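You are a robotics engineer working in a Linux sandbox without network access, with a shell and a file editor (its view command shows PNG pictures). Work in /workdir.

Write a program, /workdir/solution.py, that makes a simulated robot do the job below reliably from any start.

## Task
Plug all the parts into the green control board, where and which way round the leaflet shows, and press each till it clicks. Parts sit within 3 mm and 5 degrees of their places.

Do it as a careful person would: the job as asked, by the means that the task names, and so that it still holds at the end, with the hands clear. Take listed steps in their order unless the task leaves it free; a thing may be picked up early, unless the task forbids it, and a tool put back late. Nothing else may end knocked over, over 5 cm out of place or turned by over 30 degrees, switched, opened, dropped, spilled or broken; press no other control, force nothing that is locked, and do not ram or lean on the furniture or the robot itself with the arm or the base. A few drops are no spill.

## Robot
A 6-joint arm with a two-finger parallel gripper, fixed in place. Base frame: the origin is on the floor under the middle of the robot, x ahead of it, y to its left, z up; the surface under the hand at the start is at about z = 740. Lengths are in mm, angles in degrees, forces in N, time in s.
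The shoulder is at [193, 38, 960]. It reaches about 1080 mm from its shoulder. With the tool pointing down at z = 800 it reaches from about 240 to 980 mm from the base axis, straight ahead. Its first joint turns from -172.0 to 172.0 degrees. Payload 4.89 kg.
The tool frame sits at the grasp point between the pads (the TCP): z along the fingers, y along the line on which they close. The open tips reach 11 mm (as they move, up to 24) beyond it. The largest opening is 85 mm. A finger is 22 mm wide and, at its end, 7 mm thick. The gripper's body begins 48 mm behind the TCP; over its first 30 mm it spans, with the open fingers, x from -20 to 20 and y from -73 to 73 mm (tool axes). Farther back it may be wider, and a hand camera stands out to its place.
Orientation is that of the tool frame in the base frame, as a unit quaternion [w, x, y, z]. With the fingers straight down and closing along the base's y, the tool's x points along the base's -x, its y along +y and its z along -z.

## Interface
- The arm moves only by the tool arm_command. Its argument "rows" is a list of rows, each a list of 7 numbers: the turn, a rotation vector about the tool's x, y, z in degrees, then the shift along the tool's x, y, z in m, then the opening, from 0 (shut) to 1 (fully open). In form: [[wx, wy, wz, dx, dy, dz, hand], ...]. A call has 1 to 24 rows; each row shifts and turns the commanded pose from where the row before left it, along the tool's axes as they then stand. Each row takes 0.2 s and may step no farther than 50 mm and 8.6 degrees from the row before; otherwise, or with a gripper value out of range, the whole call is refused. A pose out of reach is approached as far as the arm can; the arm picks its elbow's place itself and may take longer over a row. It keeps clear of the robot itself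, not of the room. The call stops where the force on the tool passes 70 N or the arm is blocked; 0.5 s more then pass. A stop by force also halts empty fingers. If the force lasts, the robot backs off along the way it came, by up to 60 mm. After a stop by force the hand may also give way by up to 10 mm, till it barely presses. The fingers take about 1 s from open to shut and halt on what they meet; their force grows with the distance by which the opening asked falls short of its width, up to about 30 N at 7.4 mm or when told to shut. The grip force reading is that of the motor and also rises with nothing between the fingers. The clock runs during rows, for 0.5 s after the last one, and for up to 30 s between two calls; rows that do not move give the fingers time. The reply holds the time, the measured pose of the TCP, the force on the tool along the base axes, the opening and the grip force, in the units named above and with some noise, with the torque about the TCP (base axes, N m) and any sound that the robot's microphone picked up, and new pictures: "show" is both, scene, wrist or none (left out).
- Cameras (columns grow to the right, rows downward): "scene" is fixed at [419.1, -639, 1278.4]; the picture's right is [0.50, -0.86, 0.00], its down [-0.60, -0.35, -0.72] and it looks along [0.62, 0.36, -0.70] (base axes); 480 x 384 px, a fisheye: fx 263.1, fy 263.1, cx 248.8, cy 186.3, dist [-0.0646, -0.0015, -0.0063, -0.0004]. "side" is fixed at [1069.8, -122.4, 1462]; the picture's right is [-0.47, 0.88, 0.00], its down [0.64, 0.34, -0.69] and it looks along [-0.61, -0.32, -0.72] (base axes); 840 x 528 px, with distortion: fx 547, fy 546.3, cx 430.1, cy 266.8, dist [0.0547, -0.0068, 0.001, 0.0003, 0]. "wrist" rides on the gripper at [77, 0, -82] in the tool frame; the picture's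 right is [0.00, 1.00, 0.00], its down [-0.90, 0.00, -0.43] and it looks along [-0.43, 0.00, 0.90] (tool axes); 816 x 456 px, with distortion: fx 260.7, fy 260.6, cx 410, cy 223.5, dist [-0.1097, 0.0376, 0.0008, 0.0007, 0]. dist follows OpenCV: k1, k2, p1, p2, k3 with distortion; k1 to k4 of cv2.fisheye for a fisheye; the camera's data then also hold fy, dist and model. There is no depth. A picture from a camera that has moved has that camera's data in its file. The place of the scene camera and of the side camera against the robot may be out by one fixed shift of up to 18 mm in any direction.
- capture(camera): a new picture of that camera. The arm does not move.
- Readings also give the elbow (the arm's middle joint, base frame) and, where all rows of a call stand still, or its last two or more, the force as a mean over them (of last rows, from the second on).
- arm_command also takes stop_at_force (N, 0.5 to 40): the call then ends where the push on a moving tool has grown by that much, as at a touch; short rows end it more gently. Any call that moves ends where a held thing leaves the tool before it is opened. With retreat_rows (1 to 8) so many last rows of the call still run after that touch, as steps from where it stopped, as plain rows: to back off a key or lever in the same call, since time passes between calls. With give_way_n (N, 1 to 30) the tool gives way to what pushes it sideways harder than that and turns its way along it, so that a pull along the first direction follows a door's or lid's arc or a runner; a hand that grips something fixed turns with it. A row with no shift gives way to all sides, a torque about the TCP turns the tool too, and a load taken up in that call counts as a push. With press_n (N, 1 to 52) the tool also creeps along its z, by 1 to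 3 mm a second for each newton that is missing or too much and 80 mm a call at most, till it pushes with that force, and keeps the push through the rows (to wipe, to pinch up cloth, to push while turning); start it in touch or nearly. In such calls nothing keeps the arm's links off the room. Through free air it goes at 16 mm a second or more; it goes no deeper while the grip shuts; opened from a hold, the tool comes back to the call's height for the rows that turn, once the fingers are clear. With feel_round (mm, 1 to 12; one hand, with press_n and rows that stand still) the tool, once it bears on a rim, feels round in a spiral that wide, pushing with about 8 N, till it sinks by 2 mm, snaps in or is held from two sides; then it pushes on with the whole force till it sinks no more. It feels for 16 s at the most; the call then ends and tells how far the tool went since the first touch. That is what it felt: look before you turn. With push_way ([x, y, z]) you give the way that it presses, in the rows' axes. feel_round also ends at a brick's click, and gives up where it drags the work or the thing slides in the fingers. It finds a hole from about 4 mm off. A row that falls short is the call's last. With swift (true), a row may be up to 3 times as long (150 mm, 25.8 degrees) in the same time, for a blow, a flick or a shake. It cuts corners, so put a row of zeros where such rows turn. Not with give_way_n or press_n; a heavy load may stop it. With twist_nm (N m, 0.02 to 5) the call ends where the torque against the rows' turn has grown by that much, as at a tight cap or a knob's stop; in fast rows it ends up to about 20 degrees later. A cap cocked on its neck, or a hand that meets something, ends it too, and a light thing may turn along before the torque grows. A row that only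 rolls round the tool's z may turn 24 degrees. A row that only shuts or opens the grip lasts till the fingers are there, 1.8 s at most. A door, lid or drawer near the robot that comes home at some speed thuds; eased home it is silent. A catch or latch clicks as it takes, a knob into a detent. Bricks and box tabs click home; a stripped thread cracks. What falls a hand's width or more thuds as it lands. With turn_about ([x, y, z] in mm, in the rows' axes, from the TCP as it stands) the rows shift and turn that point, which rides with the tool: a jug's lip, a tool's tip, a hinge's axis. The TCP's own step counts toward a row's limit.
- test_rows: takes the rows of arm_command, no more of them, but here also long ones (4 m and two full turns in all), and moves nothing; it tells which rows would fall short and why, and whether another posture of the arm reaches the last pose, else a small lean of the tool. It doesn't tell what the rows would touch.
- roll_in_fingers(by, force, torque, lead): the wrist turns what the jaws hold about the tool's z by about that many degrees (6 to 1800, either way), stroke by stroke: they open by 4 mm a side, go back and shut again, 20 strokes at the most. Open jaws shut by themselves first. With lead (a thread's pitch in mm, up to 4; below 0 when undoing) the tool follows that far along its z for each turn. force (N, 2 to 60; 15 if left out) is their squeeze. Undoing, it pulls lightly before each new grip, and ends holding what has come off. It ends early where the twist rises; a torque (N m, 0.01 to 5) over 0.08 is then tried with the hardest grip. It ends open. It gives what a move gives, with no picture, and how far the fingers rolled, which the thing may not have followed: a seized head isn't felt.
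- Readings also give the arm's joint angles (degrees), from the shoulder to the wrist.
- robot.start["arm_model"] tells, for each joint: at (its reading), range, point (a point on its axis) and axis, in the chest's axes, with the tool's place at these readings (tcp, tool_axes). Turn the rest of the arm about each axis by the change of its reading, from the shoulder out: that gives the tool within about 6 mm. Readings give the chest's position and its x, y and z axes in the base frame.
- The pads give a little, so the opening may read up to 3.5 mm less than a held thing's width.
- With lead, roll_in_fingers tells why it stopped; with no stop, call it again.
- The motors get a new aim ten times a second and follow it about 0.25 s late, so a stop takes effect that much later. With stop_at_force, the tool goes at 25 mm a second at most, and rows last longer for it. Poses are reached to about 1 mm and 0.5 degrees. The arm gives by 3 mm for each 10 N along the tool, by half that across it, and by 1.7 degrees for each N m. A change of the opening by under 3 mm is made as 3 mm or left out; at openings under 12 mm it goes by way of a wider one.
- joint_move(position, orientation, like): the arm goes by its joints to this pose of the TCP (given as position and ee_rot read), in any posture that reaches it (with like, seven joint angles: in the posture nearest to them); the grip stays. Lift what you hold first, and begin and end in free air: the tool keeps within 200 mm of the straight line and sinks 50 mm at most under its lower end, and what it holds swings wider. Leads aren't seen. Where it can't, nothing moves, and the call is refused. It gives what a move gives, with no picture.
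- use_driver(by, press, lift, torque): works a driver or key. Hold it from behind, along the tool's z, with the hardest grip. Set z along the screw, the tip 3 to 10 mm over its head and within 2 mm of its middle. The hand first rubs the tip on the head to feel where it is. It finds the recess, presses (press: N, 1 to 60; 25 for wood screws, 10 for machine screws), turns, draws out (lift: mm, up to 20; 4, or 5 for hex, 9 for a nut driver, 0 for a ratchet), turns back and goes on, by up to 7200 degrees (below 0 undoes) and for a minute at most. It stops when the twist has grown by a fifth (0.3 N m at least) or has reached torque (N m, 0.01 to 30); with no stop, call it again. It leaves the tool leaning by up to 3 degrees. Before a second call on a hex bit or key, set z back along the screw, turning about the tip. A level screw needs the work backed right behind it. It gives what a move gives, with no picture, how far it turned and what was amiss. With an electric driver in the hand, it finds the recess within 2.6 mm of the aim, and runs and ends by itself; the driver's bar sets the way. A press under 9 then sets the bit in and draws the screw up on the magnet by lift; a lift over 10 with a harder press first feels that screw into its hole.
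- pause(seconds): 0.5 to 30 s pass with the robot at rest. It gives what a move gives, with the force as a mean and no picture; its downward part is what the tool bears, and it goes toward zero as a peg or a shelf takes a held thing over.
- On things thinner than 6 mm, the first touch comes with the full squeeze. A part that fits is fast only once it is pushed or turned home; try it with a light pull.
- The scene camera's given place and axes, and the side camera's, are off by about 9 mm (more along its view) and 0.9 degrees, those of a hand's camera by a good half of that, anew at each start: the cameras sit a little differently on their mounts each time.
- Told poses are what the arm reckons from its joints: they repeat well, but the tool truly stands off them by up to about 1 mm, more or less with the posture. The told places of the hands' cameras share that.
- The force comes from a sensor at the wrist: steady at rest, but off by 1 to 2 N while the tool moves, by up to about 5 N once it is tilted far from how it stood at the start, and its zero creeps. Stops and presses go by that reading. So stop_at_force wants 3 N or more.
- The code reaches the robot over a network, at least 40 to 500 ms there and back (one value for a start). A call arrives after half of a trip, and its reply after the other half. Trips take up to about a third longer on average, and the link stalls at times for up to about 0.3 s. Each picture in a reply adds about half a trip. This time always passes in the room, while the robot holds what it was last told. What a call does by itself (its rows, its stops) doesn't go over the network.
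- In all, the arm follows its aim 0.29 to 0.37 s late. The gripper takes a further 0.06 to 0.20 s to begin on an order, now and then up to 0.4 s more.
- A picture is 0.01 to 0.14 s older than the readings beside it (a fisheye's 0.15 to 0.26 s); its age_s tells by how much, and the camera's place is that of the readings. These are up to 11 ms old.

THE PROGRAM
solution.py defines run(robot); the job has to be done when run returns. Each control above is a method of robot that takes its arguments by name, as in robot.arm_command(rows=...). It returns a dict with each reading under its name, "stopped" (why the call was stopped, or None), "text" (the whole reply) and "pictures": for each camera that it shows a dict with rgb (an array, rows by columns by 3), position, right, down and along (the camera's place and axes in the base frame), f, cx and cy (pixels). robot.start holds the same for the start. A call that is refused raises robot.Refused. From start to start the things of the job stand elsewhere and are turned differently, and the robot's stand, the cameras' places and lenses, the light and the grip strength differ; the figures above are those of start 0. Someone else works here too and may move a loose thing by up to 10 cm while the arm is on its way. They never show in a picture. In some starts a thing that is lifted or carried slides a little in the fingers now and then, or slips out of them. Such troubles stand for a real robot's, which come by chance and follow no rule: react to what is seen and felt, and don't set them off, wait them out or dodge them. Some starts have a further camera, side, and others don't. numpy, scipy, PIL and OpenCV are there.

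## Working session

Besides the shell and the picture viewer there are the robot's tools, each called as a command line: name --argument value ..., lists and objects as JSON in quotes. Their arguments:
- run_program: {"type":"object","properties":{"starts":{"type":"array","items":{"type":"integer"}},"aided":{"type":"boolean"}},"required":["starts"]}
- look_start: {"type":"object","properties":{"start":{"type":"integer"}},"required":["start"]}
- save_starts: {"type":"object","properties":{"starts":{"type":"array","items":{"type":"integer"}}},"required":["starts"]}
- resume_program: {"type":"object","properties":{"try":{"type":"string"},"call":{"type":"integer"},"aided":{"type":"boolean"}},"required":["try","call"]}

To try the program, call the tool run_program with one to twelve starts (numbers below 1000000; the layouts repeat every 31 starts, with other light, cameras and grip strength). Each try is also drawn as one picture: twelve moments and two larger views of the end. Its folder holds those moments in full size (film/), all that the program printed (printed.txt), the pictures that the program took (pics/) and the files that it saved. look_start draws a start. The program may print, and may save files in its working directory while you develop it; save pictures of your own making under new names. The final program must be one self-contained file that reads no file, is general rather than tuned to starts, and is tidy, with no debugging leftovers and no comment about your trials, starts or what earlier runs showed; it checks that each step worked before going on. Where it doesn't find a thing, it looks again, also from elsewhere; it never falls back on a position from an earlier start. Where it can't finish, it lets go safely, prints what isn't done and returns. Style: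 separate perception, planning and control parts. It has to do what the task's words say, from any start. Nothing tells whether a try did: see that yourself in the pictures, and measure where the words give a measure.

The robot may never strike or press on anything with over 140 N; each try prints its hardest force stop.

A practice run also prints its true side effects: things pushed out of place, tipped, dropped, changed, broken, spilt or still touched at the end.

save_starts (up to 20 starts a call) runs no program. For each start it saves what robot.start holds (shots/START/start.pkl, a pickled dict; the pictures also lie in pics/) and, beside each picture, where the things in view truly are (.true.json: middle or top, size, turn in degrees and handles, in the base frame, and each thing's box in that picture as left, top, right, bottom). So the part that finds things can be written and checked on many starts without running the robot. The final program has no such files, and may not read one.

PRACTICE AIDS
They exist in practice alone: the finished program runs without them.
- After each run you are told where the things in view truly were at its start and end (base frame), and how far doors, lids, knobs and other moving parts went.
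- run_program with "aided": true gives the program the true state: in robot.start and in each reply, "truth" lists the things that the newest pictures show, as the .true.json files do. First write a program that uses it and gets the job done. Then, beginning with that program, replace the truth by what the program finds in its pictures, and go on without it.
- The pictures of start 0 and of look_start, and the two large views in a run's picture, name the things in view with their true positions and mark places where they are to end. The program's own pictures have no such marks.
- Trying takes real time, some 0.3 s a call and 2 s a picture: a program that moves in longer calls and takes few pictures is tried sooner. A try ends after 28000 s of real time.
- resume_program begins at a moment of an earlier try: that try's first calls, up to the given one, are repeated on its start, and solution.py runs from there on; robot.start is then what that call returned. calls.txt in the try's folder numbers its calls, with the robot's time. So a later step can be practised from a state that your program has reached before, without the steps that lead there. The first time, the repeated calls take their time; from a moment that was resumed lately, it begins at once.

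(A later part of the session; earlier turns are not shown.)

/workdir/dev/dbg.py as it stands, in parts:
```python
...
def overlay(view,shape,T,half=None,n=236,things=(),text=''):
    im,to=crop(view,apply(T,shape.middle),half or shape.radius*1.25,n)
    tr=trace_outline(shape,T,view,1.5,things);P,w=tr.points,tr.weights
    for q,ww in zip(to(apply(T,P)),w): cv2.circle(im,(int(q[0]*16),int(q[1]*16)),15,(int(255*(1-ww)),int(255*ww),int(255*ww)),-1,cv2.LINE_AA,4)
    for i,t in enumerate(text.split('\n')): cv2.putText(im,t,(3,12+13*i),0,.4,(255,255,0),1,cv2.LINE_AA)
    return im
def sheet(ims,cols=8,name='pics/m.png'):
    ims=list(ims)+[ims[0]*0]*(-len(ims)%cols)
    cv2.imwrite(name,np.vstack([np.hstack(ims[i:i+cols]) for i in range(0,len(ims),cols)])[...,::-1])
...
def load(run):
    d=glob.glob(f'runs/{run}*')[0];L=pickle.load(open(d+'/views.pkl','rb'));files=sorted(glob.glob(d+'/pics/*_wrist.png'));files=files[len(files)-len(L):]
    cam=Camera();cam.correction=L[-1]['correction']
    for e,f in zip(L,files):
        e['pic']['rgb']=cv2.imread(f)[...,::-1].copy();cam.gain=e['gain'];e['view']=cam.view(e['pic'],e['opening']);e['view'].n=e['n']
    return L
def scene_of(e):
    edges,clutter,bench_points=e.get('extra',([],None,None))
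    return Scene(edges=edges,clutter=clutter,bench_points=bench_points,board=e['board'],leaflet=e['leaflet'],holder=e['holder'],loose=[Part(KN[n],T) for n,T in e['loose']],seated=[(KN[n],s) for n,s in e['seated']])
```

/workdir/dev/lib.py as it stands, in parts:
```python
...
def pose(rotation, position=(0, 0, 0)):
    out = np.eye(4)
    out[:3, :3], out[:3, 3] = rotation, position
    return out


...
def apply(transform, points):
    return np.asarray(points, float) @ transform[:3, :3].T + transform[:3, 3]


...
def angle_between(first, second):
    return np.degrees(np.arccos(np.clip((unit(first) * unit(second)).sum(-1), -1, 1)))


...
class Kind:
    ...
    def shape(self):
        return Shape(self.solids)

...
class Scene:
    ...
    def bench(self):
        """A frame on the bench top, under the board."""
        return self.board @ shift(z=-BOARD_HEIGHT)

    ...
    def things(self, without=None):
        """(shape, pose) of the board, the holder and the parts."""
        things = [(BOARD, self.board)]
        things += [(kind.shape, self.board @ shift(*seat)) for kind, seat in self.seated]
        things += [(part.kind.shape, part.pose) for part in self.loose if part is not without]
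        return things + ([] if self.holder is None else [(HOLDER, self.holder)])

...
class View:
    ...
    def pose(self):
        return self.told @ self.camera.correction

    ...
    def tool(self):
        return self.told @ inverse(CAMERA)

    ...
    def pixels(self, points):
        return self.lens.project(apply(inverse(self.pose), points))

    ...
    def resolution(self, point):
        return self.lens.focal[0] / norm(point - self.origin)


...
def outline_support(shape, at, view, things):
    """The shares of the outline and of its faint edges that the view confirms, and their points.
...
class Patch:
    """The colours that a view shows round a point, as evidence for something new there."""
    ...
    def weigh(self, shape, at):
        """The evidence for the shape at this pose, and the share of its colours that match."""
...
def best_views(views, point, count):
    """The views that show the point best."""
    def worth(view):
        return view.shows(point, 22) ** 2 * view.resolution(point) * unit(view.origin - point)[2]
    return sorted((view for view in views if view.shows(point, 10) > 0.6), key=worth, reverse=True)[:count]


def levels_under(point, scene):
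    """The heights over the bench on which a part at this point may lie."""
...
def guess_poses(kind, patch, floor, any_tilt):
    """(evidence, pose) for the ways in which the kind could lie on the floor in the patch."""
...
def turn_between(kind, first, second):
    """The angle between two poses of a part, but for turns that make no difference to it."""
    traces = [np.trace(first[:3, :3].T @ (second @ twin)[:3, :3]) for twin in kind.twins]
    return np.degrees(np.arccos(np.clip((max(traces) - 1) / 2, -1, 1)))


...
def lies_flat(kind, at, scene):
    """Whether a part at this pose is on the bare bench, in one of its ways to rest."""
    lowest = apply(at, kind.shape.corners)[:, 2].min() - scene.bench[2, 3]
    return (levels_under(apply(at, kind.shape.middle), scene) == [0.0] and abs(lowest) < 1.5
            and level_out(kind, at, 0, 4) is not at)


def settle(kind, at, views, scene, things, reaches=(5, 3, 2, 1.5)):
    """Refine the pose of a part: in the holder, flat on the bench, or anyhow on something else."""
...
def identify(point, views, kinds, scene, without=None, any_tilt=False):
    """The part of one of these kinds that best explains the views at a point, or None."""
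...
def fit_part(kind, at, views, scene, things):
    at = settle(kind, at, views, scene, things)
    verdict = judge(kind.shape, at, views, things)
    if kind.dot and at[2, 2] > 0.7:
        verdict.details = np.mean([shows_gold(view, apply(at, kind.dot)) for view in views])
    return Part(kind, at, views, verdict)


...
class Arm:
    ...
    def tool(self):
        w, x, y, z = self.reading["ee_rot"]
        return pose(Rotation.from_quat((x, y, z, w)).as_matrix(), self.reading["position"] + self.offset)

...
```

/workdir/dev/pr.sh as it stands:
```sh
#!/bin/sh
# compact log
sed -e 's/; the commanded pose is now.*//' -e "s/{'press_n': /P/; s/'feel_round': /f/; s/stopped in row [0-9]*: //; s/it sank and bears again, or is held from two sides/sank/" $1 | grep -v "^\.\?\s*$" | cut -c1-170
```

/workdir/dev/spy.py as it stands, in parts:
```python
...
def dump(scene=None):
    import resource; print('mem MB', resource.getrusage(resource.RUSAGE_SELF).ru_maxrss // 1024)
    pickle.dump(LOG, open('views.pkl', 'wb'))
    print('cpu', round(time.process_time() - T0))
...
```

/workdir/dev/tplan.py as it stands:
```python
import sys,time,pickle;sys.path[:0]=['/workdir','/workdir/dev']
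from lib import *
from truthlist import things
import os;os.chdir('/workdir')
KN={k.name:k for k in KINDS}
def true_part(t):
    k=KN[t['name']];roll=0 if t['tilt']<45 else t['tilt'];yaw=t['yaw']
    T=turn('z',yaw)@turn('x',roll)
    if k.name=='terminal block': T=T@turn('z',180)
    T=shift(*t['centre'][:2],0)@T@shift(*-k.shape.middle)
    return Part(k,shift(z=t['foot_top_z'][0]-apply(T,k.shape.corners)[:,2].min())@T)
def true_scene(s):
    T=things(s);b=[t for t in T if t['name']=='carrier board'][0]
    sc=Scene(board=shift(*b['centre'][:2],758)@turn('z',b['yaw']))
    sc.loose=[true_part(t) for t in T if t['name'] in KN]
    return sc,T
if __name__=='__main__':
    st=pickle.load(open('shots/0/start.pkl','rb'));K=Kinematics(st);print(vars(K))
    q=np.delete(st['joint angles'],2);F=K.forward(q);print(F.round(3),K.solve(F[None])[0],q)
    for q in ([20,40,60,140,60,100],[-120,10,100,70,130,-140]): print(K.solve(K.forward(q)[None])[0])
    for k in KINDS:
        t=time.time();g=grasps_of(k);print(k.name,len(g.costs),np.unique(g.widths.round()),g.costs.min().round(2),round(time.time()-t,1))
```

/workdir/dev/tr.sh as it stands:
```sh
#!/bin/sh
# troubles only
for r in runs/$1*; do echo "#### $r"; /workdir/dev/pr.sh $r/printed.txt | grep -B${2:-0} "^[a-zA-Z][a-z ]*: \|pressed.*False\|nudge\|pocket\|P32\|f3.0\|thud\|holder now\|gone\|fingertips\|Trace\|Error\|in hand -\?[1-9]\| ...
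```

run_program --starts '[47,48,49,50,51,52]'

```text
start 47: the program ran to its end; ended at 1072 s after 502 calls; force stops 0; side effects: none; picture: runs/018_start47/film.png
truly, at the start (base frame, mm): carrier board middle [690.0, -496.0, 759.0], turned -180.0 degrees; processor module middle [853.0, -561.0, 749.0], turned -3.0 degrees; motor driver middle [518.0, -520.0, 751.0], turned 115.0 degrees; motor driver middle [543.0, -586.0, 751.0], turned -166.0 degrees; radio module middle [736.0, -294.0, 749.0], turned -20.0 degrees; relay middle [496.0, -324.0, 748.0], turned -44.0 degrees; relay middle [478.0, -473.0, 748.0], turned 63.0 degrees; terminal block middle [877.0, -383.0, 746.0], turned -58.0 degrees; terminal block middle [881.0, -502.0, 746.0], turned -151.0 degrees; blade fuse middle [849.0, -428.0, 743.0], turned -64.0 degrees; display module middle [886.0, -320.0, 749.0], turned -121.0 degrees; buzzer middle [797.0, -272.0, 749.0], turned -20.0 degrees; distance sensor middle [617.0, -286.0, 747.0], turned 8.0 degrees; speed knob middle [521.0, -458.0, 748.0], turned 22.0 degrees; parts holder middle [690.0, -356.0, 748.0], turned -180.0 degrees; yellow lead middle [333.0, -346.0, 748.0]
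truly, at the end (base frame, mm): carrier board middle [690.0, -496.0, 759.0], turned 180.0 degrees; processor module middle [705.0, -496.0, 767.0], turned -180.0 degrees; motor driver middle [650.0, -496.0, 768.0], turned 179.0 degrees; motor driver middle [612.0, -496.0, 768.0], turned 180.0 degrees; radio module middle [764.0, -496.0, 771.0], turned 180.0 degrees; relay middle [648.0, -544.0, 769.0], turned 0.0 degrees; relay middle [612.0, -544.0, 769.0], turned 0.0 degrees; terminal block middle [766.0, -544.0, 768.0], turned 0.0 degrees; terminal block middle [726.0, -544.0, 768.0], turned -1.0 degrees; blade fuse middle [687.0, -544.0, 767.0], turned 0.0 degrees; display module middle [718.0, -452.0, 767.0], turned -179.0 degrees; buzzer middle [768.0, -450.0, 766.0], turned -71.0 degrees; distance sensor middle [620.0, -450.0, 772.0], turned -180.0 degrees; speed knob middle [668.0, -450.0, 774.0], turned 73.0 degrees; parts holder middle [690.0, -356.0, 748.0], turned -180.0 degrees; control board leaflet middle [626.0, -741.0, 873.0], turned -175.0 degrees
                                                                                                                                                                                                                                                                                                                                                                                                                                                                                                                                                                                                                                                                                                                                                                                                                                                                                                                                                                                                                                                                                                                                                                                                                                                                                                                                                                   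                                                                                                                                                                                                                                                                                                                                                                                                                                                                                                                                                                                                                                                                                                                                                                                                                                                                                                                                                                                                                                                                                                                                                                                                     
mem MB 476
cpu 147
DONE 13

start 48: the program ran to its end; ended at 1077 s after 506 calls; force stops 0; side effects: none; picture: runs/018_start48/film.png
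truly, at the start (base frame, mm): carrier board middle [540.0, -593.0, 759.0], turned -177.0 degrees; processor module middle [747.0, -628.0, 749.0], turned 52.0 degrees; motor driver middle [428.0, -403.0, 751.0], turned -82.0 degrees; motor driver middle [340.0, -450.0, 751.0], turned -1.0 degrees; radio module middle [744.0, -418.0, 749.0], turned 57.0 degrees; relay middle [532.0, -376.0, 748.0], turned 100.0 degrees; relay middle [379.0, -496.0, 748.0], turned -68.0 degrees; terminal block middle [815.0, -591.0, 746.0], turned 0.0 degrees; terminal block middle [765.0, -487.0, 746.0], turned -108.0 degrees; blade fuse middle [670.0, -392.0, 743.0], turned -99.0 degrees; display module middle [618.0, -381.0, 749.0], turned 33.0 degrees; buzzer middle [430.0, -480.0, 749.0], turned -134.0 degrees; distance sensor middle [380.0, -400.0, 747.0], turned -93.0 degrees; speed knob middle [351.0, -553.0, 748.0], turned -155.0 degrees; yellow plug middle [130.0, -426.0, 766.0], turned 0.0 degrees; yellow plug middle [130.0, -466.0, 766.0], turned 0.0 degrees
truly, at the end (base frame, mm): carrier board middle [539.0, -593.0, 759.0], turned -177.0 degrees; processor module middle [554.0, -592.0, 767.0], turned -177.0 degrees; motor driver middle [499.0, -595.0, 768.0], turned -177.0 degrees; motor driver middle [462.0, -597.0, 768.0], turned -177.0 degrees; radio module middle [613.0, -590.0, 771.0], turned -178.0 degrees; relay middle [464.0, -645.0, 769.0], turned 3.0 degrees; relay middle [500.0, -643.0, 769.0], turned 3.0 degrees; terminal block middle [618.0, -637.0, 768.0], turned 3.0 degrees; terminal block middle [578.0, -639.0, 768.0], turned 3.0 degrees; blade fuse middle [539.0, -641.0, 767.0], turned 4.0 degrees; display module middle [565.0, -548.0, 767.0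], turned -178.0 degrees; buzzer middle [615.0, -543.0, 766.0], turned -159.0 degrees; distance sensor middle [467.0, -551.0, 772.0], turned -177.0 degrees; speed knob middle [515.0, -548.0, 774.0], turned -77.0 degrees; control board leaflet middle [572.0, -812.0, 873.0], turned -180.0 degrees; parts holder middle [590.0, -456.0, 748.0], turned -180.0 degrees
                                                                                                                                                                                                                                                                                                                                                                                                                                                                                                                                                                                                                                                                                                                                                                                                                                                                                                                                                                                                                                                                                                                                                                                                                                                                                                                                                                                                                                                                                                                                                                                                                                                                                                                                                                                                                                                                                                                                                                                                                                                                                                                     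                                                                                                                                                                                                                                                                                                                                                                                                                                                   
mem MB 438
cpu 155
DONE 13

start 49: the program ran to its end; ended at 1125 s after 591 calls; force stops 0; side effects: none; picture: runs/018_start49/film.png
truly, at the start (base frame, mm): carrier board middle [738.0, -503.0, 759.0], turned 174.0 degrees; processor module middle [904.0, -502.0, 749.0], turned -21.0 degrees; motor driver middle [591.0, -396.0, 751.0], turned 59.0 degrees; motor driver middle [582.0, -278.0, 751.0], turned 15.0 degrees; radio module middle [888.0, -353.0, 749.0], turned -6.0 degrees; relay middle [575.0, -481.0, 748.0], turned 106.0 degrees; relay middle [558.0, -330.0, 748.0], turned -158.0 degrees; terminal block middle [941.0, -456.0, 746.0], turned -159.0 degrees; terminal block middle [883.0, -295.0, 746.0], turned 161.0 degrees; blade fuse middle [516.0, -331.0, 743.0], turned 147.0 degrees; display module middle [972.0, -349.0, 749.0], turned 63.0 degrees; buzzer middle [928.0, -270.0, 749.0], turned -94.0 degrees; distance sensor middle [787.0, -296.0, 747.0], turned -117.0 degrees; speed knob middle [526.0, -620.0, 748.0], turned 48.0 degrees; yellow plug middle [280.0, -326.0, 766.0], turned 0.0 degrees; yellow lead middle [383.0, -346.0, 748.0]
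truly, at the end (base frame, mm): carrier board middle [738.0, -502.0, 759.0], turned 174.0 degrees; processor module middle [752.0, -504.0, 767.0], turned 174.0 degrees; motor driver middle [660.0, -493.0, 768.0], turned 174.0 degrees; motor driver middle [698.0, -498.0, 768.0], turned 174.0 degrees; radio module middle [811.0, -511.0, 771.0], turned 174.0 degrees; relay middle [655.0, -541.0, 769.0], turned -6.0 degrees; relay middle [690.0, -545.0, 769.0], turned -7.0 degrees; terminal block middle [768.0, -554.0, 768.0], turned 174.0 degrees; terminal block middle [808.0, -558.0, 768.0], turned -6.0 degrees; blade fuse middle [729.0, -550.0, 767.0], turned -6.0 degrees; display module middle [770.0, -462.0, 767.0], turned 174.0 degrees; buzzer middle [820.0, -465.0, 766.0], turned -157.0 degrees; distance sensor middle [673.0, -449.0, 772.0], turned 173.0 degrees; speed knob middle [721.0, -454.0, 774.0], turned 105.0 degrees; parts holder middle [740.0, -356.0, 748.0], turned -180.0 degrees; control board leaflet middle [720.0, -751.0, 873.0], turned -178.0 degrees
                                                                                                                                                                                                                                                                                                                                                                                                                                                                                                                                                                                                                                                                                                                                                                                                                                                                                                                                                                                                                                                                                                                                                                                                                                                                                                                                                               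                                                                                                                                                                                                                                                                                                                                                                                                                                                                                                                                                                                                                                                                                                                                                                                                                                                                                                                                                                                                                                                                                                                                                                                                         
mem MB 423
cpu 181
DONE 13

start 50: the program ran to its end; ended at 1137 s after 552 calls; force stops 0; side effects: none; picture: runs/018_start50/film.png
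truly, at the start (base frame, mm): carrier board middle [482.0, -545.0, 759.0], turned -178.0 degrees; processor module middle [669.0, -524.0, 749.0], turned -178.0 degrees; motor driver middle [283.0, -627.0, 751.0], turned -20.0 degrees; motor driver middle [281.0, -580.0, 751.0], turned -158.0 degrees; radio module middle [699.0, -397.0, 749.0], turned -102.0 degrees; relay middle [268.0, -360.0, 748.0], turned 174.0 degrees; relay middle [288.0, -672.0, 748.0], turned 60.0 degrees; terminal block middle [297.0, -410.0, 746.0], turned -53.0 degrees; terminal block middle [663.0, -646.0, 746.0], turned 52.0 degrees; blade fuse middle [613.0, -667.0, 743.0], turned 58.0 degrees; display module middle [561.0, -329.0, 749.0], turned -32.0 degrees; buzzer middle [706.0, -642.0, 749.0], turned -44.0 degrees; distance sensor middle [645.0, -410.0, 747.0], turned -88.0 degrees; speed knob middle [513.0, -663.0, 748.0], turned 30.0 degrees; blue lead middle [132.0, -476.0, 748.0]; parts holder middle [490.0, -406.0, 748.0], turned -180.0 degrees
truly, at the end (base frame, mm): carrier board middle [481.0, -544.0, 759.0], turned -178.0 degrees; processor module middle [495.0, -544.0, 767.0], turned -178.0 degrees; motor driver middle [403.0, -547.0, 768.0], turned -178.0 degrees; motor driver middle [441.0, -546.0, 768.0], turned -178.0 degrees; radio module middle [555.0, -542.0, 771.0], turned -178.0 degrees; relay middle [441.0, -594.0, 769.0], turned -178.0 degrees; relay middle [405.0, -595.0, 769.0], turned 2.0 degrees; terminal block middle [519.0, -591.0, 768.0], turned 2.0 degrees; terminal block middle [558.0, -589.0, 768.0], turned 2.0 degrees; blade fuse middle [480.0, -593.0, 767.0], turned 2.0 degrees; display module middle [507.0, -499.0, 767.0], turned -178.0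 degrees; buzzer middle [557.0, -495.0, 766.0], turned -74.0 degrees; distance sensor middle [409.0, -502.0, 772.0], turned -178.0 degrees; speed knob middle [457.0, -499.0, 774.0], turned 105.0 degrees; control board leaflet middle [469.0, -809.0, 873.0], turned -178.0 degrees; parts holder middle [490.0, -406.0, 748.0], turned -180.0 degrees
                                                                                                                                                                                                                                                                                                                                                                                                                                                                                                                                                                                                                                                                                                                                                                                                                                                                                                                                                                                                                                                                                                                                                                                                                                                                                                                                                                                                                                                                                                                                                                                                                                                                                                                                                                                                                                                                                                                                                                                                                                                                                                                                      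                                                                                                                                                                                                                                                                                                                                                                                                                                  
mem MB 494
cpu 193
DONE 13

start 51: the program ran to its end; ended at 1129 s after 490 calls; force stops 0; side effects: none; picture: runs/018_start51/film.png
truly, at the start (base frame, mm): carrier board middle [746.0, -110.0, 759.0], turned -90.0 degrees; processor module middle [758.0, 58.0, 749.0], turned 84.0 degrees; motor driver middle [671.0, -283.0, 751.0], turned -122.0 degrees; motor driver middle [825.0, -309.0, 751.0], turned -19.0 degrees; radio module middle [536.0, -11.0, 749.0], turned -18.0 degrees; relay middle [643.0, -360.0, 748.0], turned -90.0 degrees; relay middle [525.0, -289.0, 748.0], turned -115.0 degrees; terminal block middle [603.0, -276.0, 751.0], turned 17.0 degrees; terminal block middle [557.0, -221.0, 746.0], turned 60.0 degrees; blade fuse middle [828.0, 54.0, 743.0], turned -168.0 degrees; display module middle [691.0, 39.0, 749.0], turned 41.0 degrees; buzzer middle [550.0, -121.0, 749.0], turned -22.0 degrees; distance sensor middle [592.0, 9.0, 747.0], turned 100.0 degrees; speed knob middle [744.0, -316.0, 748.0], turned -105.0 degrees; yellow lead middle [596.0, -467.0, 748.0]; parts holder middle [616.0, -176.0, 748.0], turned -93.0 degrees
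truly, at the end (base frame, mm): carrier board middle [746.0, -110.0, 759.0], turned -90.0 degrees; processor module middle [746.0, -95.0, 767.0], turned -90.0 degrees; motor driver middle [746.0, -188.0, 768.0], turned -90.0 degrees; motor driver middle [746.0, -150.0, 768.0], turned -90.0 degrees; radio module middle [746.0, -36.0, 771.0], turned -90.0 degrees; relay middle [794.0, -188.0, 769.0], turned 90.0 degrees; relay middle [794.0, -152.0, 769.0], turned 90.0 degrees; terminal block middle [794.0, -34.0, 768.0], turned 90.0 degrees; terminal block middle [794.0, -74.0, 768.0], turned 90.0 degrees; blade fuse middle [794.0, -113.0, 767.0], turned 90.0 degrees; display module middle [702.0, -82.0, 767.0], turned -90.0 degrees; buzzer middle [700.0, -32.0, 766.0], turned -1.0 degrees; distance sensor middle [700.0, -180.0, 772.0], turned -90.0 degrees; speed knob middle [700.0, -132.0, 774.0], turned -167.0 degrees; control board leaflet middle [1025.0, -142.0, 873.0], turned -95.0 degrees; parts holder middle [616.0, -176.0, 748.0], turned -93.0 degrees
                                                                                                                                                                                                                                                                                                                                                                                                                                                                                                                                                                                                                                                                                                                                                                                                                                                                                                                                                                                                                                                                                                                                                                                                                                                                                                                                                                        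                                                                                                                                                                                                                                                                                                                                                                                                                                                                                                                                                                                                                                                                                                                                                                                                                                                                                                                                                                                                                                                                                                                                                                                                
mem MB 469
cpu 144
DONE 13

start 52: the program ran to its end; ended at 943 s after 486 calls; force stops 0; side effects: none; picture: runs/018_start52/film.png
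truly, at the start (base frame, mm): carrier board middle [724.0, -480.0, 759.0], turned -179.0 degrees; processor module middle [919.0, -488.0, 749.0], turned -126.0 degrees; motor driver middle [583.0, -298.0, 751.0], turned 87.0 degrees; motor driver middle [554.0, -428.0, 751.0], turned -141.0 degrees; radio module middle [936.0, -556.0, 749.0], turned -154.0 degrees; relay middle [593.0, -597.0, 748.0], turned -85.0 degrees; relay middle [513.0, -497.0, 748.0], turned -34.0 degrees; terminal block middle [905.0, -330.0, 746.0], turned -126.0 degrees; terminal block middle [684.0, -303.0, 746.0], turned 89.0 degrees; blade fuse middle [683.0, -615.0, 743.0], turned 13.0 degrees; display module middle [776.0, -291.0, 749.0], turned 131.0 degrees; buzzer middle [642.0, -275.0, 749.0], turned 174.0 degrees; distance sensor middle [526.0, -309.0, 747.0], turned -93.0 degrees; speed knob middle [641.0, -599.0, 748.0], turned -61.0 degrees; yellow plug middle [280.0, -326.0, 766.0], turned 0.0 degrees; yellow plug middle [280.0, -366.0, 766.0], turned 0.0 degrees
truly, at the end (base frame, mm): carrier board middle [724.0, -480.0, 759.0], turned -179.0 degrees; processor module middle [739.0, -480.0, 767.0], turned -179.0 degrees; motor driver middle [646.0, -482.0, 768.0], turned -179.0 degrees; motor driver middle [684.0, -481.0, 768.0], turned -179.0 degrees; radio module middle [798.0, -479.0, 771.0], turned -178.0 degrees; relay middle [647.0, -530.0, 769.0], turned 1.0 degrees; relay middle [683.0, -529.0, 769.0], turned 1.0 degrees; terminal block middle [761.0, -527.0, 768.0], turned 1.0 degrees; terminal block middle [801.0, -526.0, 768.0], turned 1.0 degrees; blade fuse middle [722.0, -528.0, 767.0], turned 1.0 degrees; display module middle [751.0, -436.0,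 767.0], turned -179.0 degrees; buzzer middle [801.0, -432.0, 766.0], turned 136.0 degrees; distance sensor middle [653.0, -436.0, 772.0], turned -179.0 degrees; speed knob middle [701.0, -435.0, 774.0], turned 25.0 degrees; parts holder middle [740.0, -356.0, 748.0], turned -180.0 degrees; control board leaflet middle [697.0, -757.0, 873.0], turned -175.0 degrees
                                                                                                                                                                                                                                                                                                                                                                                                                                                                                                                                                                                                                                                                                                                                                                                                                                                                                                                                                                                                                                                                                                                                                                                                                                                                                                                                                                                                                                                                                                                                                                                                                                                                                                                                                                                                                                                                                                                                                                                                                                                                                                                 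                                                                                                                                                                                                                                                                                                                                                                                                                                                       
mem MB 428
cpu 147
DONE 13
```

```bash
cd /workdir; ls runs/018_start47; dev/tr.sh 018 | grep -v "f3.0.*sank\|^--"
```

```text
calls.txt
film
film.png
pics
printed.txt
solution.py
views.pkl
#### runs/018_start47
display module: the part has slipped out of the fingers
  v80 in hand 2.00 [-0.15  0.    2.72] 1.0170429 down [ 0.5  -0.    0.86]
#### runs/018_start48
radio module: the part has slipped out of the fingers
radio module: the arm falls short of its aim
#### runs/018_start49
relay: the fingers met something on the way down
terminal block: the part has slipped out of the fingers
#### runs/018_start50
   #225 t495.5 P32.0} heard=snap went=None F=[-3.9, 8.4, 29.3] w=15.5 :: None
#### runs/018_start51
radio module: the part has slipped out of the fingers
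relay: the arm falls short of its aim
relay: the arm falls short of its aim
relay: the arm falls short of its aim
#### runs/018_start52
   #84 t207.9 P32.0} heard=snap went=None F=[-6.5, 6.4, 31.8] w=18.0 :: None
```

```bash
cd /workdir; dev/pr.sh runs/018_start48/printed.txt | grep -B10 -A16 "falls short"; echo; dev/pr.sh runs/018_start51/printed.txt | grep -B10 -A12 "falls short"; echo;  dev/pr.sh runs/018_start49/printed.txt | grep -B6 -A22 "met something"; dev/pr.sh runs/018_start52/printed.txt | grep -B9 -A2 "P32"
```

```text
   #138 t316.6 {} heard=None went=None F=[0.1, -0.2, -0.4] w=0.0 :: the held thing left the tool
radio module: the part has slipped out of the fingers
  v34 study radio module [ev -185 c 0.57 o 0.20 q 0.11 f 0.40] up [ 0. -0.  1.] moved 32.01 False
  v35 board [0. 0. 0. 0.] 0
  v36 refind [-0.28  0.93 -0.23  0.  ] 11
  v39 found radio module [ 727.7  -558.52  749.57] [ev 1537 c 0.77 o 0.71 q 0.54 f 0.45]
  v41 study radio module [ev 1908 c 0.77 o 0.68 q 0.53 f 0.38] up [-0.  1.  0.] moved 0.27 False
  v41 plan radio module socket [29.7] [1.29] [1.4] lean 65.00 then 25.00 tips 0.60
  v42 confirm [-0.   -0.01  0.   -0.14  0.   -0.46] [ev 2223 c 0.78 o 0.64 q 0.50 f 0.40]
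  v42 touch 0.60 None
radio module: the arm falls short of its aim
  v44 study radio module [ev 2032 c 0.82 o 0.74 q 0.61 f 0.44] up [-0.  1.  0.] moved 0.60 False
  v44 plan radio module socket [29.7] [1.29] [1.4] lean 65.00 then 25.00 tips 0.60
  v45 confirm [ 0.   -0.71 -0.    0.4   0.   -0.5 ] [ev 2149 c 0.75 o 0.67 q 0.51 f 0.40]
  v45 touch 0.60 None
  v45 grip 29.90 29.70 [0.3, -1.9, 1.7] [ 0.34  0.06 -0.15  0.53 -0.09 -0.5 ]
  v47 in hand 0.00 [0. 0. 0.] 0.531753 down [0.42 0.   0.91]
  v47 board [ 0.06 -0.4   0.3   0.  ] 5
  v47 enter [ 0.53 -0.49  3.37]
   #197 t441.1 P10.0} heard=None went=None F=[0.1, 0.9, 4.5] w=29.9 :: None
   #198 t443.1 P20.0} heard=snap went=None F=[-0.3, 3.0, 19.7] w=29.9 :: None
  v47 pressed radio module True part in seat frame [-0.3   0.07 -0.32  0.13 -0.72 -1.17]
== relay call 202 t 449.7 loose 9 cpu 79
  v49 study relay [ev 1883 c 0.77 o 0.72 q 0.56 f 0.40] up [-0.  1.  0.] moved 0.39 False
  v49 plan relay socket [18.79] [1.34] [1.31] lean 50.00 then 40.00 tips 1.62
  v50 confirm [-0.    0.31 -0.   -0.43  0.   -0.5 ] [ev 1553 c 0.71 o 0.84 q 0.60 f 0.40]
  v50 touch 1.62 -0.85

  v36 grip 17.60 17.80 [-0.7, 0.0, -0.3] [ 0.04 -0.2   0.22 -0.3   0.02 -0.39]
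  v38 in hand 0.00 [0. 0. 0.] 0.70889485 down [-0.17  0.    0.99]
  v38 board [ 0.01  0.2  -0.09  0.  ] 9
  v38 enter [-0.71  0.32  3.79]
   #159 t395.2 P10.0} heard=snap went=None F=[-1.3, 0.1, 0.9] w=17.6 :: None
  v38 pressed radio module True part in seat frame [ 0.18 -0.1  -0.25 -0.25  0.21 -0.4 ]
== relay call 162 t 400.4 loose 9 cpu 60
  v40 study relay [ev 1756 c 0.76 o 0.88 q 0.67 f 0.40] up [0. 1. 0.] moved 0.94 False
  v40 plan relay socket [18.8] [1.12] [0.89] lean 55.00 then 35.00 tips 0.60
  v41 confirm [-0.   -0.46 -0.   -0.01  0.   -0.09] [ev 1455 c 0.68 o 0.89 q 0.61 f 0.40]
relay: the arm falls short of its aim
  v43 study relay [ev 2069 c 0.83 o 0.87 q 0.72 f 0.40] up [-0.  1.  0.] moved 0.26 False
  v43 plan relay socket [18.8] [1.12] [0.89] lean 55.00 then 35.00 tips 0.60
  v44 confirm [ 0.   -0.2  -0.   -0.24  0.    0.08] [ev 1473 c 0.68 o 0.92 q 0.63 f 0.40]
relay: the arm falls short of its aim
  v46 study relay [ev 1911 c 0.81 o 0.89 q 0.72 f 0.40] up [-0.  1.  0.] moved 0.09 False
  v46 plan relay socket [18.8] [1.12] [0.89] lean 55.00 then 35.00 tips 0.60
  v47 confirm [ 0.    0.28  0.   -0.32  0.   -0.21] [ev 1431 c 0.67 o 0.91 q 0.61 f 0.40]
relay: the arm falls short of its aim
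  v49 study relay [ev 1904 c 0.81 o 0.88 q 0.71 f 0.40] up [-0.  1.  0.] moved 0.53 False
  v49 plan relay socket [18.8] [1.26] [1.32] lean 35.00 then 55.00 tips 0.76
  v50 confirm [-0.    0.34  0.   -0.57  0.   -1.  ] [ev 1425 c 0.64 o 0.92 q 0.59 f 0.40]
  v50 touch 0.76 -0.07
  v50 grip 18.90 18.80 [0.5, 0.3, -0.2] [ 0.01 -0.17 -0.05  0.16  0.62 -0.28]
  v52 in hand 0.00 [0. 0. 0.] 0.6857335 down [-0.82  0.    0.57]
  v52 board [-0.08 -0.38 -0.03  0.  ] 2
  v52 enter [0.24 0.6  3.34]
   #231 t563.6 P10.0} heard=None went=None F=[0.0, 1.5, 9.3] w=18.9 :: None
   #232 t565.9 P20.0} heard=snap went=None F=[0.7, 1.5, 20.3] w=18.9 :: None
  v52 pressed relay True part in seat frame [ 0.1   0.1   0.37 -0.14  0.35 -1.02]
== relay call 236 t 573.3 loose 8 cpu 88

  v56 pressed radio module True part in seat frame [ 0.16  0.39  0.08 -0.92  0.15 -0.29]
== relay call 244 t 513.5 loose 9 cpu 110
  v58 study relay [ev -2220 c 0.06 o 0.00 q 0.00 f 0.40] up [-0.  1.  0.] moved 0.00 False
  v60 study relay [ev 1307 c 0.81 o 0.78 q 0.63 f 0.40] up [-0. -0.  1.] moved 16.36 False
  v60 plan relay socket [15.2] [0.47] [0.24] lean 0.00 then 0.00 tips 9.01
  v61 confirm [ 0.   -0.   -0.08 -1.99  0.53  0.  ] [ev 939 c 0.49 o 0.56 q 0.27 f 0.40]
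relay: the fingers met something on the way down
  v62 board [-0.   -0.65 -0.8   0.  ] 2
  v63 found relay [ 497.01 -515.87  749.35] [ev 1947 c 0.77 o 0.78 q 0.60 f 0.40]
  v65 study relay [ev 2090 c 0.84 o 0.78 q 0.66 f 0.40] up [-0.  1.  0.] moved 16.53 False
  v65 plan relay socket [18.8] [1.12] [0.89] lean 55.00 then 35.00 tips 0.60
  v66 confirm [ 0.    0.29  0.   -0.23  0.   -0.37] [ev 1612 c 0.73 o 0.77 q 0.56 f 0.40]
  v66 touch 0.60 -0.15
  v66 grip 18.90 18.80 [-0.9, 0.5, 3.0] [ 0.03 -0.24  0.27  0.01 -0.   -0.84]
  v68 in hand 0.00 [0. 0. 0.] 0.8179068 down [ 0.57 -0.01  0.82]
  v68 board [0.08 0.57 0.87 0.  ] 7
  v68 enter [-0.23 -0.46  4.61]
   #292 t600.4 P10.0} heard=None went=None F=[-4.2, 0.7, 9.9] w=18.9 :: None
  v68 enter [ 0.08 -0.53  4.41]
   #293 t609.2 P10.0, f3.0} heard=None went=[0.7, 0.0, -3.2] F=[-2.3, -1.5, 2.5] w=18.9 :: sank
   #294 t611.1 P20.0} heard=snap went=None F=[-6.1, 1.9, 18.5] w=18.9 :: None
  v68 pressed relay True part in seat frame [ 0.17 -0.44 -0.37  0.22 -0.15 -0.34]
== relay call 298 t 616.9 loose 8 cpu 124
  v70 study relay [ev 1962 c 0.81 o 0.73 q 0.59 f 0.40] up [0. 1. 0.] moved 2.30 False
  v70 plan relay socket [18.8] [0.91] [0.67] lean 60.00 then 30.00 tips 0.60
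  v71 confirm [ 0.    0.12 -0.   -0.05  0.   -0.5 ] [ev 1346 c 0.57 o 0.83 q 0.47 f 0.40]
  v71 touch 0.60 0.25
  v71 grip 18.90 18.80 [-3.5, -1.1, 0.7] [ 0.05 -0.32  0.18 -0.1  -0.32  0.91]
  v73 in hand 0.00 [0. 0. 0.] 0.9002685 down [ 0.5  -0.    0.86]
== motor driver call 59 t 162.9 loose 12 cpu 51
  v20 study motor driver [ev 475 c 0.61 o 0.72 q 0.44 f 0.55] up [-0.  0.  1.] moved 0.56 False
  v20 plan motor driver socket [17.8] [0.5] [0.26] lean 0.00 then 0.00 tips 7.54
  v21 confirm [-0.    0.    0.01  0.93 -0.07  0.  ] [ev 341 c 0.36 o 0.34 q 0.12 f 0.49]
  v21 touch 7.54 None
  v21 grip 18.00 17.80 [0.2, 0.0, 0.7] [ 0.15 -0.07  0.2  -0.22  0.25  0.22]
  v23 in hand 0.00 [0. 0. 0.] 0.7580553 down [-0.  0.  1.]
  v23 board [ 0.01  0.27 -0.32  0.  ] 6
   #83 t206.0 P20.0} heard=None went=None F=[-4.5, 4.2, 19.9] w=18.0 :: None
   #84 t207.9 P32.0} heard=snap went=None F=[-6.5, 6.4, 31.8] w=18.0 :: None
  v23 pressed motor driver True part in seat frame [ 0.11 -0.07 -0.1   0.06  0.26 -1.89]
== motor driver call 88 t 213.9 loose 11 cpu 58
```

```bash
cd /workdir; cat > dev/t17.py <<'EOF'
from dbg import *
L=load('018_start49')
k=KN['relay']
for i in range(57,71): print(i,L[i]['who'][-3:],[(apply(T,k.shape.middle).round(0).tolist(),T[2,:3].round(1).tolist()) for n,T in L[i]['loose'] if n=='relay'])
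e=L[59];sc=scene_of(e);part=[p for p in sc.loose if p.kind is k][0];things=sc.things(part)
views=[L[i]['view'] for i in (59,60)]
ims=[]
a=fit_part(k,part.pose,views,sc,things);b=identify(part.middle,views,[k],sc,part,False)
for p in (a,b):
    print(p.pose[2,:3],p.middle,p.verdict,p.verdict.score)
    for v in views+[L[61]['view']]: ims.append(overlay(v,k.shape,p.pose,30,300))
sheet(ims,3)
EOF
python3 dev/t17.py 2>&1 | sed 's/np.float64//g' | sed -E 's/([0-9]\.[0-9]{2})[0-9]+/\1/g'; sed -n 160,182p runs/018_start51/calls.txt | cut -c1-200
```

```text
57 ['find', 'study', 'look_at'] [([575.0, -482.0, 748.0], [-0.0, 1.0, 0.0]), ([557.0, -330.0, 748.0], [0.0, 1.0, 0.0])]
58 ['find', 'study', 'look_at'] [([575.0, -482.0, 748.0], [-0.0, 1.0, 0.0]), ([557.0, -330.0, 748.0], [0.0, 1.0, 0.0])]
59 ['find', 'study', 'look_at'] [([557.0, -330.0, 748.0], [0.0, 1.0, 0.0])]
60 ['find', 'study', 'look_at'] [([557.0, -330.0, 748.0], [0.0, 1.0, 0.0])]
61 ['carry', 'pick', 'confirm'] [([556.0, -326.0, 751.0], [-0.0, -0.0, 1.0])]
62 ['handle', 'find', 'look_at'] [([554.0, -327.0, 751.0], [0.0, 0.0, 1.0])]
63 ['find', 'search', 'look_at'] [([554.0, -327.0, 751.0], [0.0, 0.0, 1.0])]
64 ['find', 'study', 'look_at'] [([554.0, -327.0, 751.0], [0.0, 0.0, 1.0]), ([497.0, -516.0, 749.0], [-1.0, 0.0, 0.0])]
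65 ['find', 'study', 'look_at'] [([554.0, -327.0, 751.0], [0.0, 0.0, 1.0]), ([497.0, -516.0, 749.0], [-1.0, 0.0, 0.0])]
66 ['carry', 'pick', 'confirm'] [([497.0, -516.0, 749.0], [-1.0, 0.0, 0.0]), ([557.0, -329.0, 748.0], [-0.0, 1.0, 0.0])]
67 ['handle', 'carry', 'pick'] [([497.0, -516.0, 749.0], [-1.0, 0.0, 0.0])]
68 ['carry', 'plug_in', 'arrive'] [([497.0, -516.0, 749.0], [-1.0, 0.0, 0.0])]
69 ['find', 'study', 'look_at'] [([497.0, -516.0, 749.0], [-1.0, 0.0, 0.0])]
70 ['find', 'study', 'look_at'] [([497.0, -516.0, 749.0], [-1.0, 0.0, 0.0])]
[-0.  1.  0.] [ 557.7  -329.28  747.55] Verdict(evidence=(1509.50), colour=(0.71), outline=(0.71), details=(0.4)) 1608.63
[-0. -0.  1.] [ 556.3  -326.42  751.1 ] Verdict(evidence=(1307.37), colour=(0.80), outline=(0.78), details=(0.4)) 1615.68
160 396.9 s arm_command
161 398.9 s arm_command
162 400.4 s arm_command
163 403.5 s arm_command
164 404.7 s arm_command
165 406.0 s arm_command
166 410.5 s arm_command
167 411.7 s arm_command
168 426.2 s arm_command
169 427.7 s arm_command
170 428.9 s arm_command
171 430.2 s arm_command
172 431.4 s arm_command
173 432.7 s arm_command
174 434.3 s arm_command
175 435.6 s arm_command
176 436.8 s arm_command
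177 438.1 s arm_command
178 440.1 s arm_command
179 442.9 s arm_command
180 444.2 s arm_command
181 445.5 s arm_command
182 449.6 s arm_command
```

View /workdir/pics/m.png

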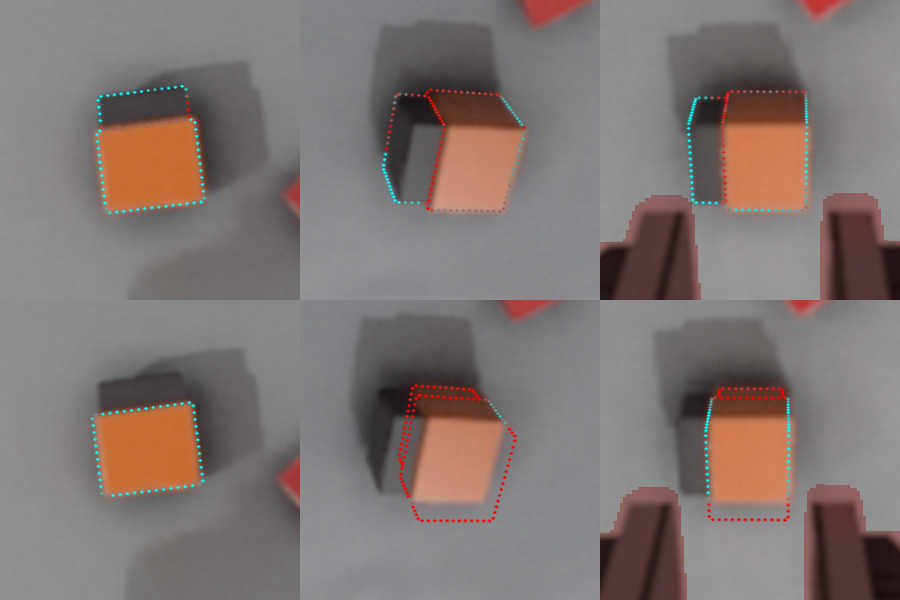

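```bash
cd /workdir; cat > dev/t18.py <<'EOF'
from dbg import *
import lib
def rows_of(shape,at,views,things):
    middle=apply(at,shape.middle);rows=[]
    for view in views:
        ev,c=Patch(view,middle,shape.radius,0.8,things).weigh(shape,at)
        o,f,n=outline_support(shape,at,view,things)
        rows.append((ev,c,o,f,n,view.resolution(middle)))
    return np.array(rows)
out=[]
runs=sorted(glob.glob('runs/01[678]_*'))[int(sys.argv[1])::2]
for run in runs:
    L=load(run[5:])
    for i,e in enumerate(L[:-4]):
        # a study of two views, followed by a confirm and a grasp
        if e['who'][-2]=='study' and L[i+1]['who'][-2]=='study' and L[i-1]['who'][-2]!='study':
            j=i+2
            while L[j]['who'][-2]=='study': j+=1
            if L[j]['who'][-1]!='confirm' or L[j+1]['hold'] is None: continue
            k=KN[L[j+1]['hold'][0]];T=L[j+1]['view'].tool@L[j+1]['hold'][1]
            sc=scene_of(e);mid=apply(T,k.shape.middle)
            near=[p for p in sc.loose if p.kind is k and norm(p.middle-mid)<25]
            if not near or norm(e['view'].pixels(mid)-(410,150))>150: continue
            part=near[0];things=sc.things(part);views=best_views([L[i]['view'],L[i+1]['view']],part.middle,3)
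            patch=Patch(views[0],part.middle,k.shape.radius+16,k.shape.radius/15,things)
            g=[T]+[at for lv in levels_under(part.middle,sc) for ev,at in guess_poses(k,patch,sc.bench[2,3]+lv,not lies_flat(k,T,sc))]
            c=[]
            for at in g:
                at=settle(k,at,views,sc,things)
                ang=turn_between(k,at,T) if k.symmetry<3 else angle_between(at[:3,2],T[:3,2])
                c.append((ang,norm(apply(at,k.shape.middle)-mid),rows_of(k.shape,at,views,things)))
            out.append((run[5:],i,k.name,c))
    print(run,len(out),flush=True)
pickle.dump(out,open(f'dev/cases{sys.argv[1]}.pkl','wb'))
EOF
export OMP_NUM_THREADS=1 OPENBLAS_NUM_THREADS=1; (python3 dev/t18.py 0 > /tmp/a0 2>&1 & python3 dev/t18.py 1 > /tmp/a1 2>&1; wait); tail -n2 /tmp/a0 /tmp/a1
```

```text
==> /tmp/a0 <==
runs/018_start49 129
runs/018_start51 143

==> /tmp/a1 <==
runs/018_start50 129
runs/018_start52 144
```

```bash
cd /workdir; cat > dev/t19.py <<'EOF'
import pickle,numpy as np
C=pickle.load(open('dev/cases0.pkl','rb'))+pickle.load(open('dev/cases1.pkl','rb'))
def old(r):
    ev,c,o,f,n,res=r.T;w=n*res*(0.1+c*o)**1.5+1e-6
    ev,c,o,f=np.average(r[:,:4],0,w);return max(ev,1)*(0.25+c*o)*(1+f)
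def per(r,a=0.25,p=1):
    ev,c,o,f,n,res=r.T
    return np.average((np.maximum(ev,1)*(a+c*o)*(1+f))**p,0,res)**(1/p)
def mix(r,a=0.25,q=1):
    ev,c,o,f,n,res=r.T;w=n*res*(0.1+c*o)**1.5+1e-6
    E=np.average(ev,0,w)
    return max(E,1)*np.average((a+c*o)*(1+f),0,res)**q
def mixo(r,a=0.25,q=1):
    ev,c,o,f,n,res=r.T;w=n*res*(0.1+c*o)**1.5+1e-6
    E,c_,_,_=np.average(r[:,:4],0,w)
    return max(E,1)*(a+c_*np.average(o,0,res))**q*(1+np.average(f,0,res))
S={'old':old,'per':per,'per.1':lambda r:per(r,.1),'per sqrt':lambda r:per(r,.25,.5),'mix':mix,'mix.1':lambda r:mix(r,.1),'mixo':mixo,'mixo.1':lambda r:mixo(r,.1),'mixo0':lambda r:mixo(r,.02)}
for name,f in S.items():
    m=[]
    for run,i,k,c in C:
        t=[f(r) for a,d,r in c if a<8 and d<2];w=[f(r) for a,d,r in c if a>25]
        if t and w: m.append((max(t)/max(w),run[9:],i,k[:6]))
    m.sort();v=np.array([x[0] for x in m])
    print(f'{name:9s}',len(v),np.percentile(v,[0,1,3,10,30,50]).round(2),[(round(float(a),2),b,c,d) for a,b,c,d in m[:6]])
EOF
python3 dev/t19.py
```

```text
old       273 [0.09 1.12 1.19 1.32 1.58 1.87] [(0.09, '42', 94, 'distan'), (1.09, '46', 87, 'buzzer'), (1.09, '47', 71, 'displa'), (1.13, '44', 43, 'relay'), (1.15, '52', 44, 'relay'), (1.15, '46', 47, 'relay')]
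per       273 [0.2  1.17 1.26 1.35 1.65 1.91] [(0.2, '42', 94, 'distan'), (1.09, '47', 71, 'displa'), (1.12, '44', 43, 'relay'), (1.19, '46', 47, 'relay'), (1.24, '58', 41, 'relay'), (1.25, '58', 46, 'relay')]
per.1     273 [0.2  1.19 1.3  1.41 1.74 2.11] [(0.2, '42', 94, 'distan'), (1.11, '47', 71, 'displa'), (1.13, '44', 43, 'relay'), (1.22, '46', 47, 'relay'), (1.26, '58', 41, 'relay'), (1.28, '58', 46, 'relay')]
per sqrt  273 [0.23 1.13 1.26 1.35 1.64 1.91] [(0.23, '42', 94, 'distan'), (1.09, '47', 71, 'displa'), (1.11, '33', 73, 'displa'), (1.13, '44', 43, 'relay'), (1.19, '46', 47, 'relay'), (1.25, '58', 41, 'relay')]
mix       273 [0.1  1.17 1.24 1.34 1.62 1.9 ] [(0.1, '42', 94, 'distan'), (1.09, '47', 71, 'displa'), (1.13, '44', 43, 'relay'), (1.19, '46', 47, 'relay'), (1.2, '58', 41, 'relay'), (1.2, '52', 44, 'relay')]
mix.1     273 [0.1  1.19 1.28 1.41 1.71 2.1 ] [(0.1, '42', 94, 'distan'), (1.11, '47', 71, 'displa'), (1.14, '44', 43, 'relay'), (1.22, '46', 47, 'relay'), (1.23, '58', 41, 'relay'), (1.24, '52', 44, 'relay')]
mixo      273 [0.1  1.18 1.24 1.34 1.62 1.89] [(0.1, '42', 94, 'distan'), (1.09, '47', 71, 'displa'), (1.13, '44', 43, 'relay'), (1.19, '46', 47, 'relay'), (1.2, '58', 41, 'relay'), (1.21, '52', 44, 'relay')]
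mixo.1    273 [0.11 1.2  1.28 1.4  1.71 2.11] [(0.11, '42', 94, 'distan'), (1.11, '47', 71, 'displa'), (1.14, '44', 43, 'relay'), (1.22, '46', 47, 'relay'), (1.23, '58', 41, 'relay'), (1.24, '52', 44, 'relay')]
mixo0     273 [0.11 1.21 1.31 1.45 1.8  2.3 ] [(0.11, '42', 94, 'distan'), (1.12, '47', 71, 'displa'), (1.15, '44', 43, 'relay'), (1.24, '46', 47, 'relay'), (1.25, '58', 41, 'relay'), (1.27, '58', 46, 'relay')]
```

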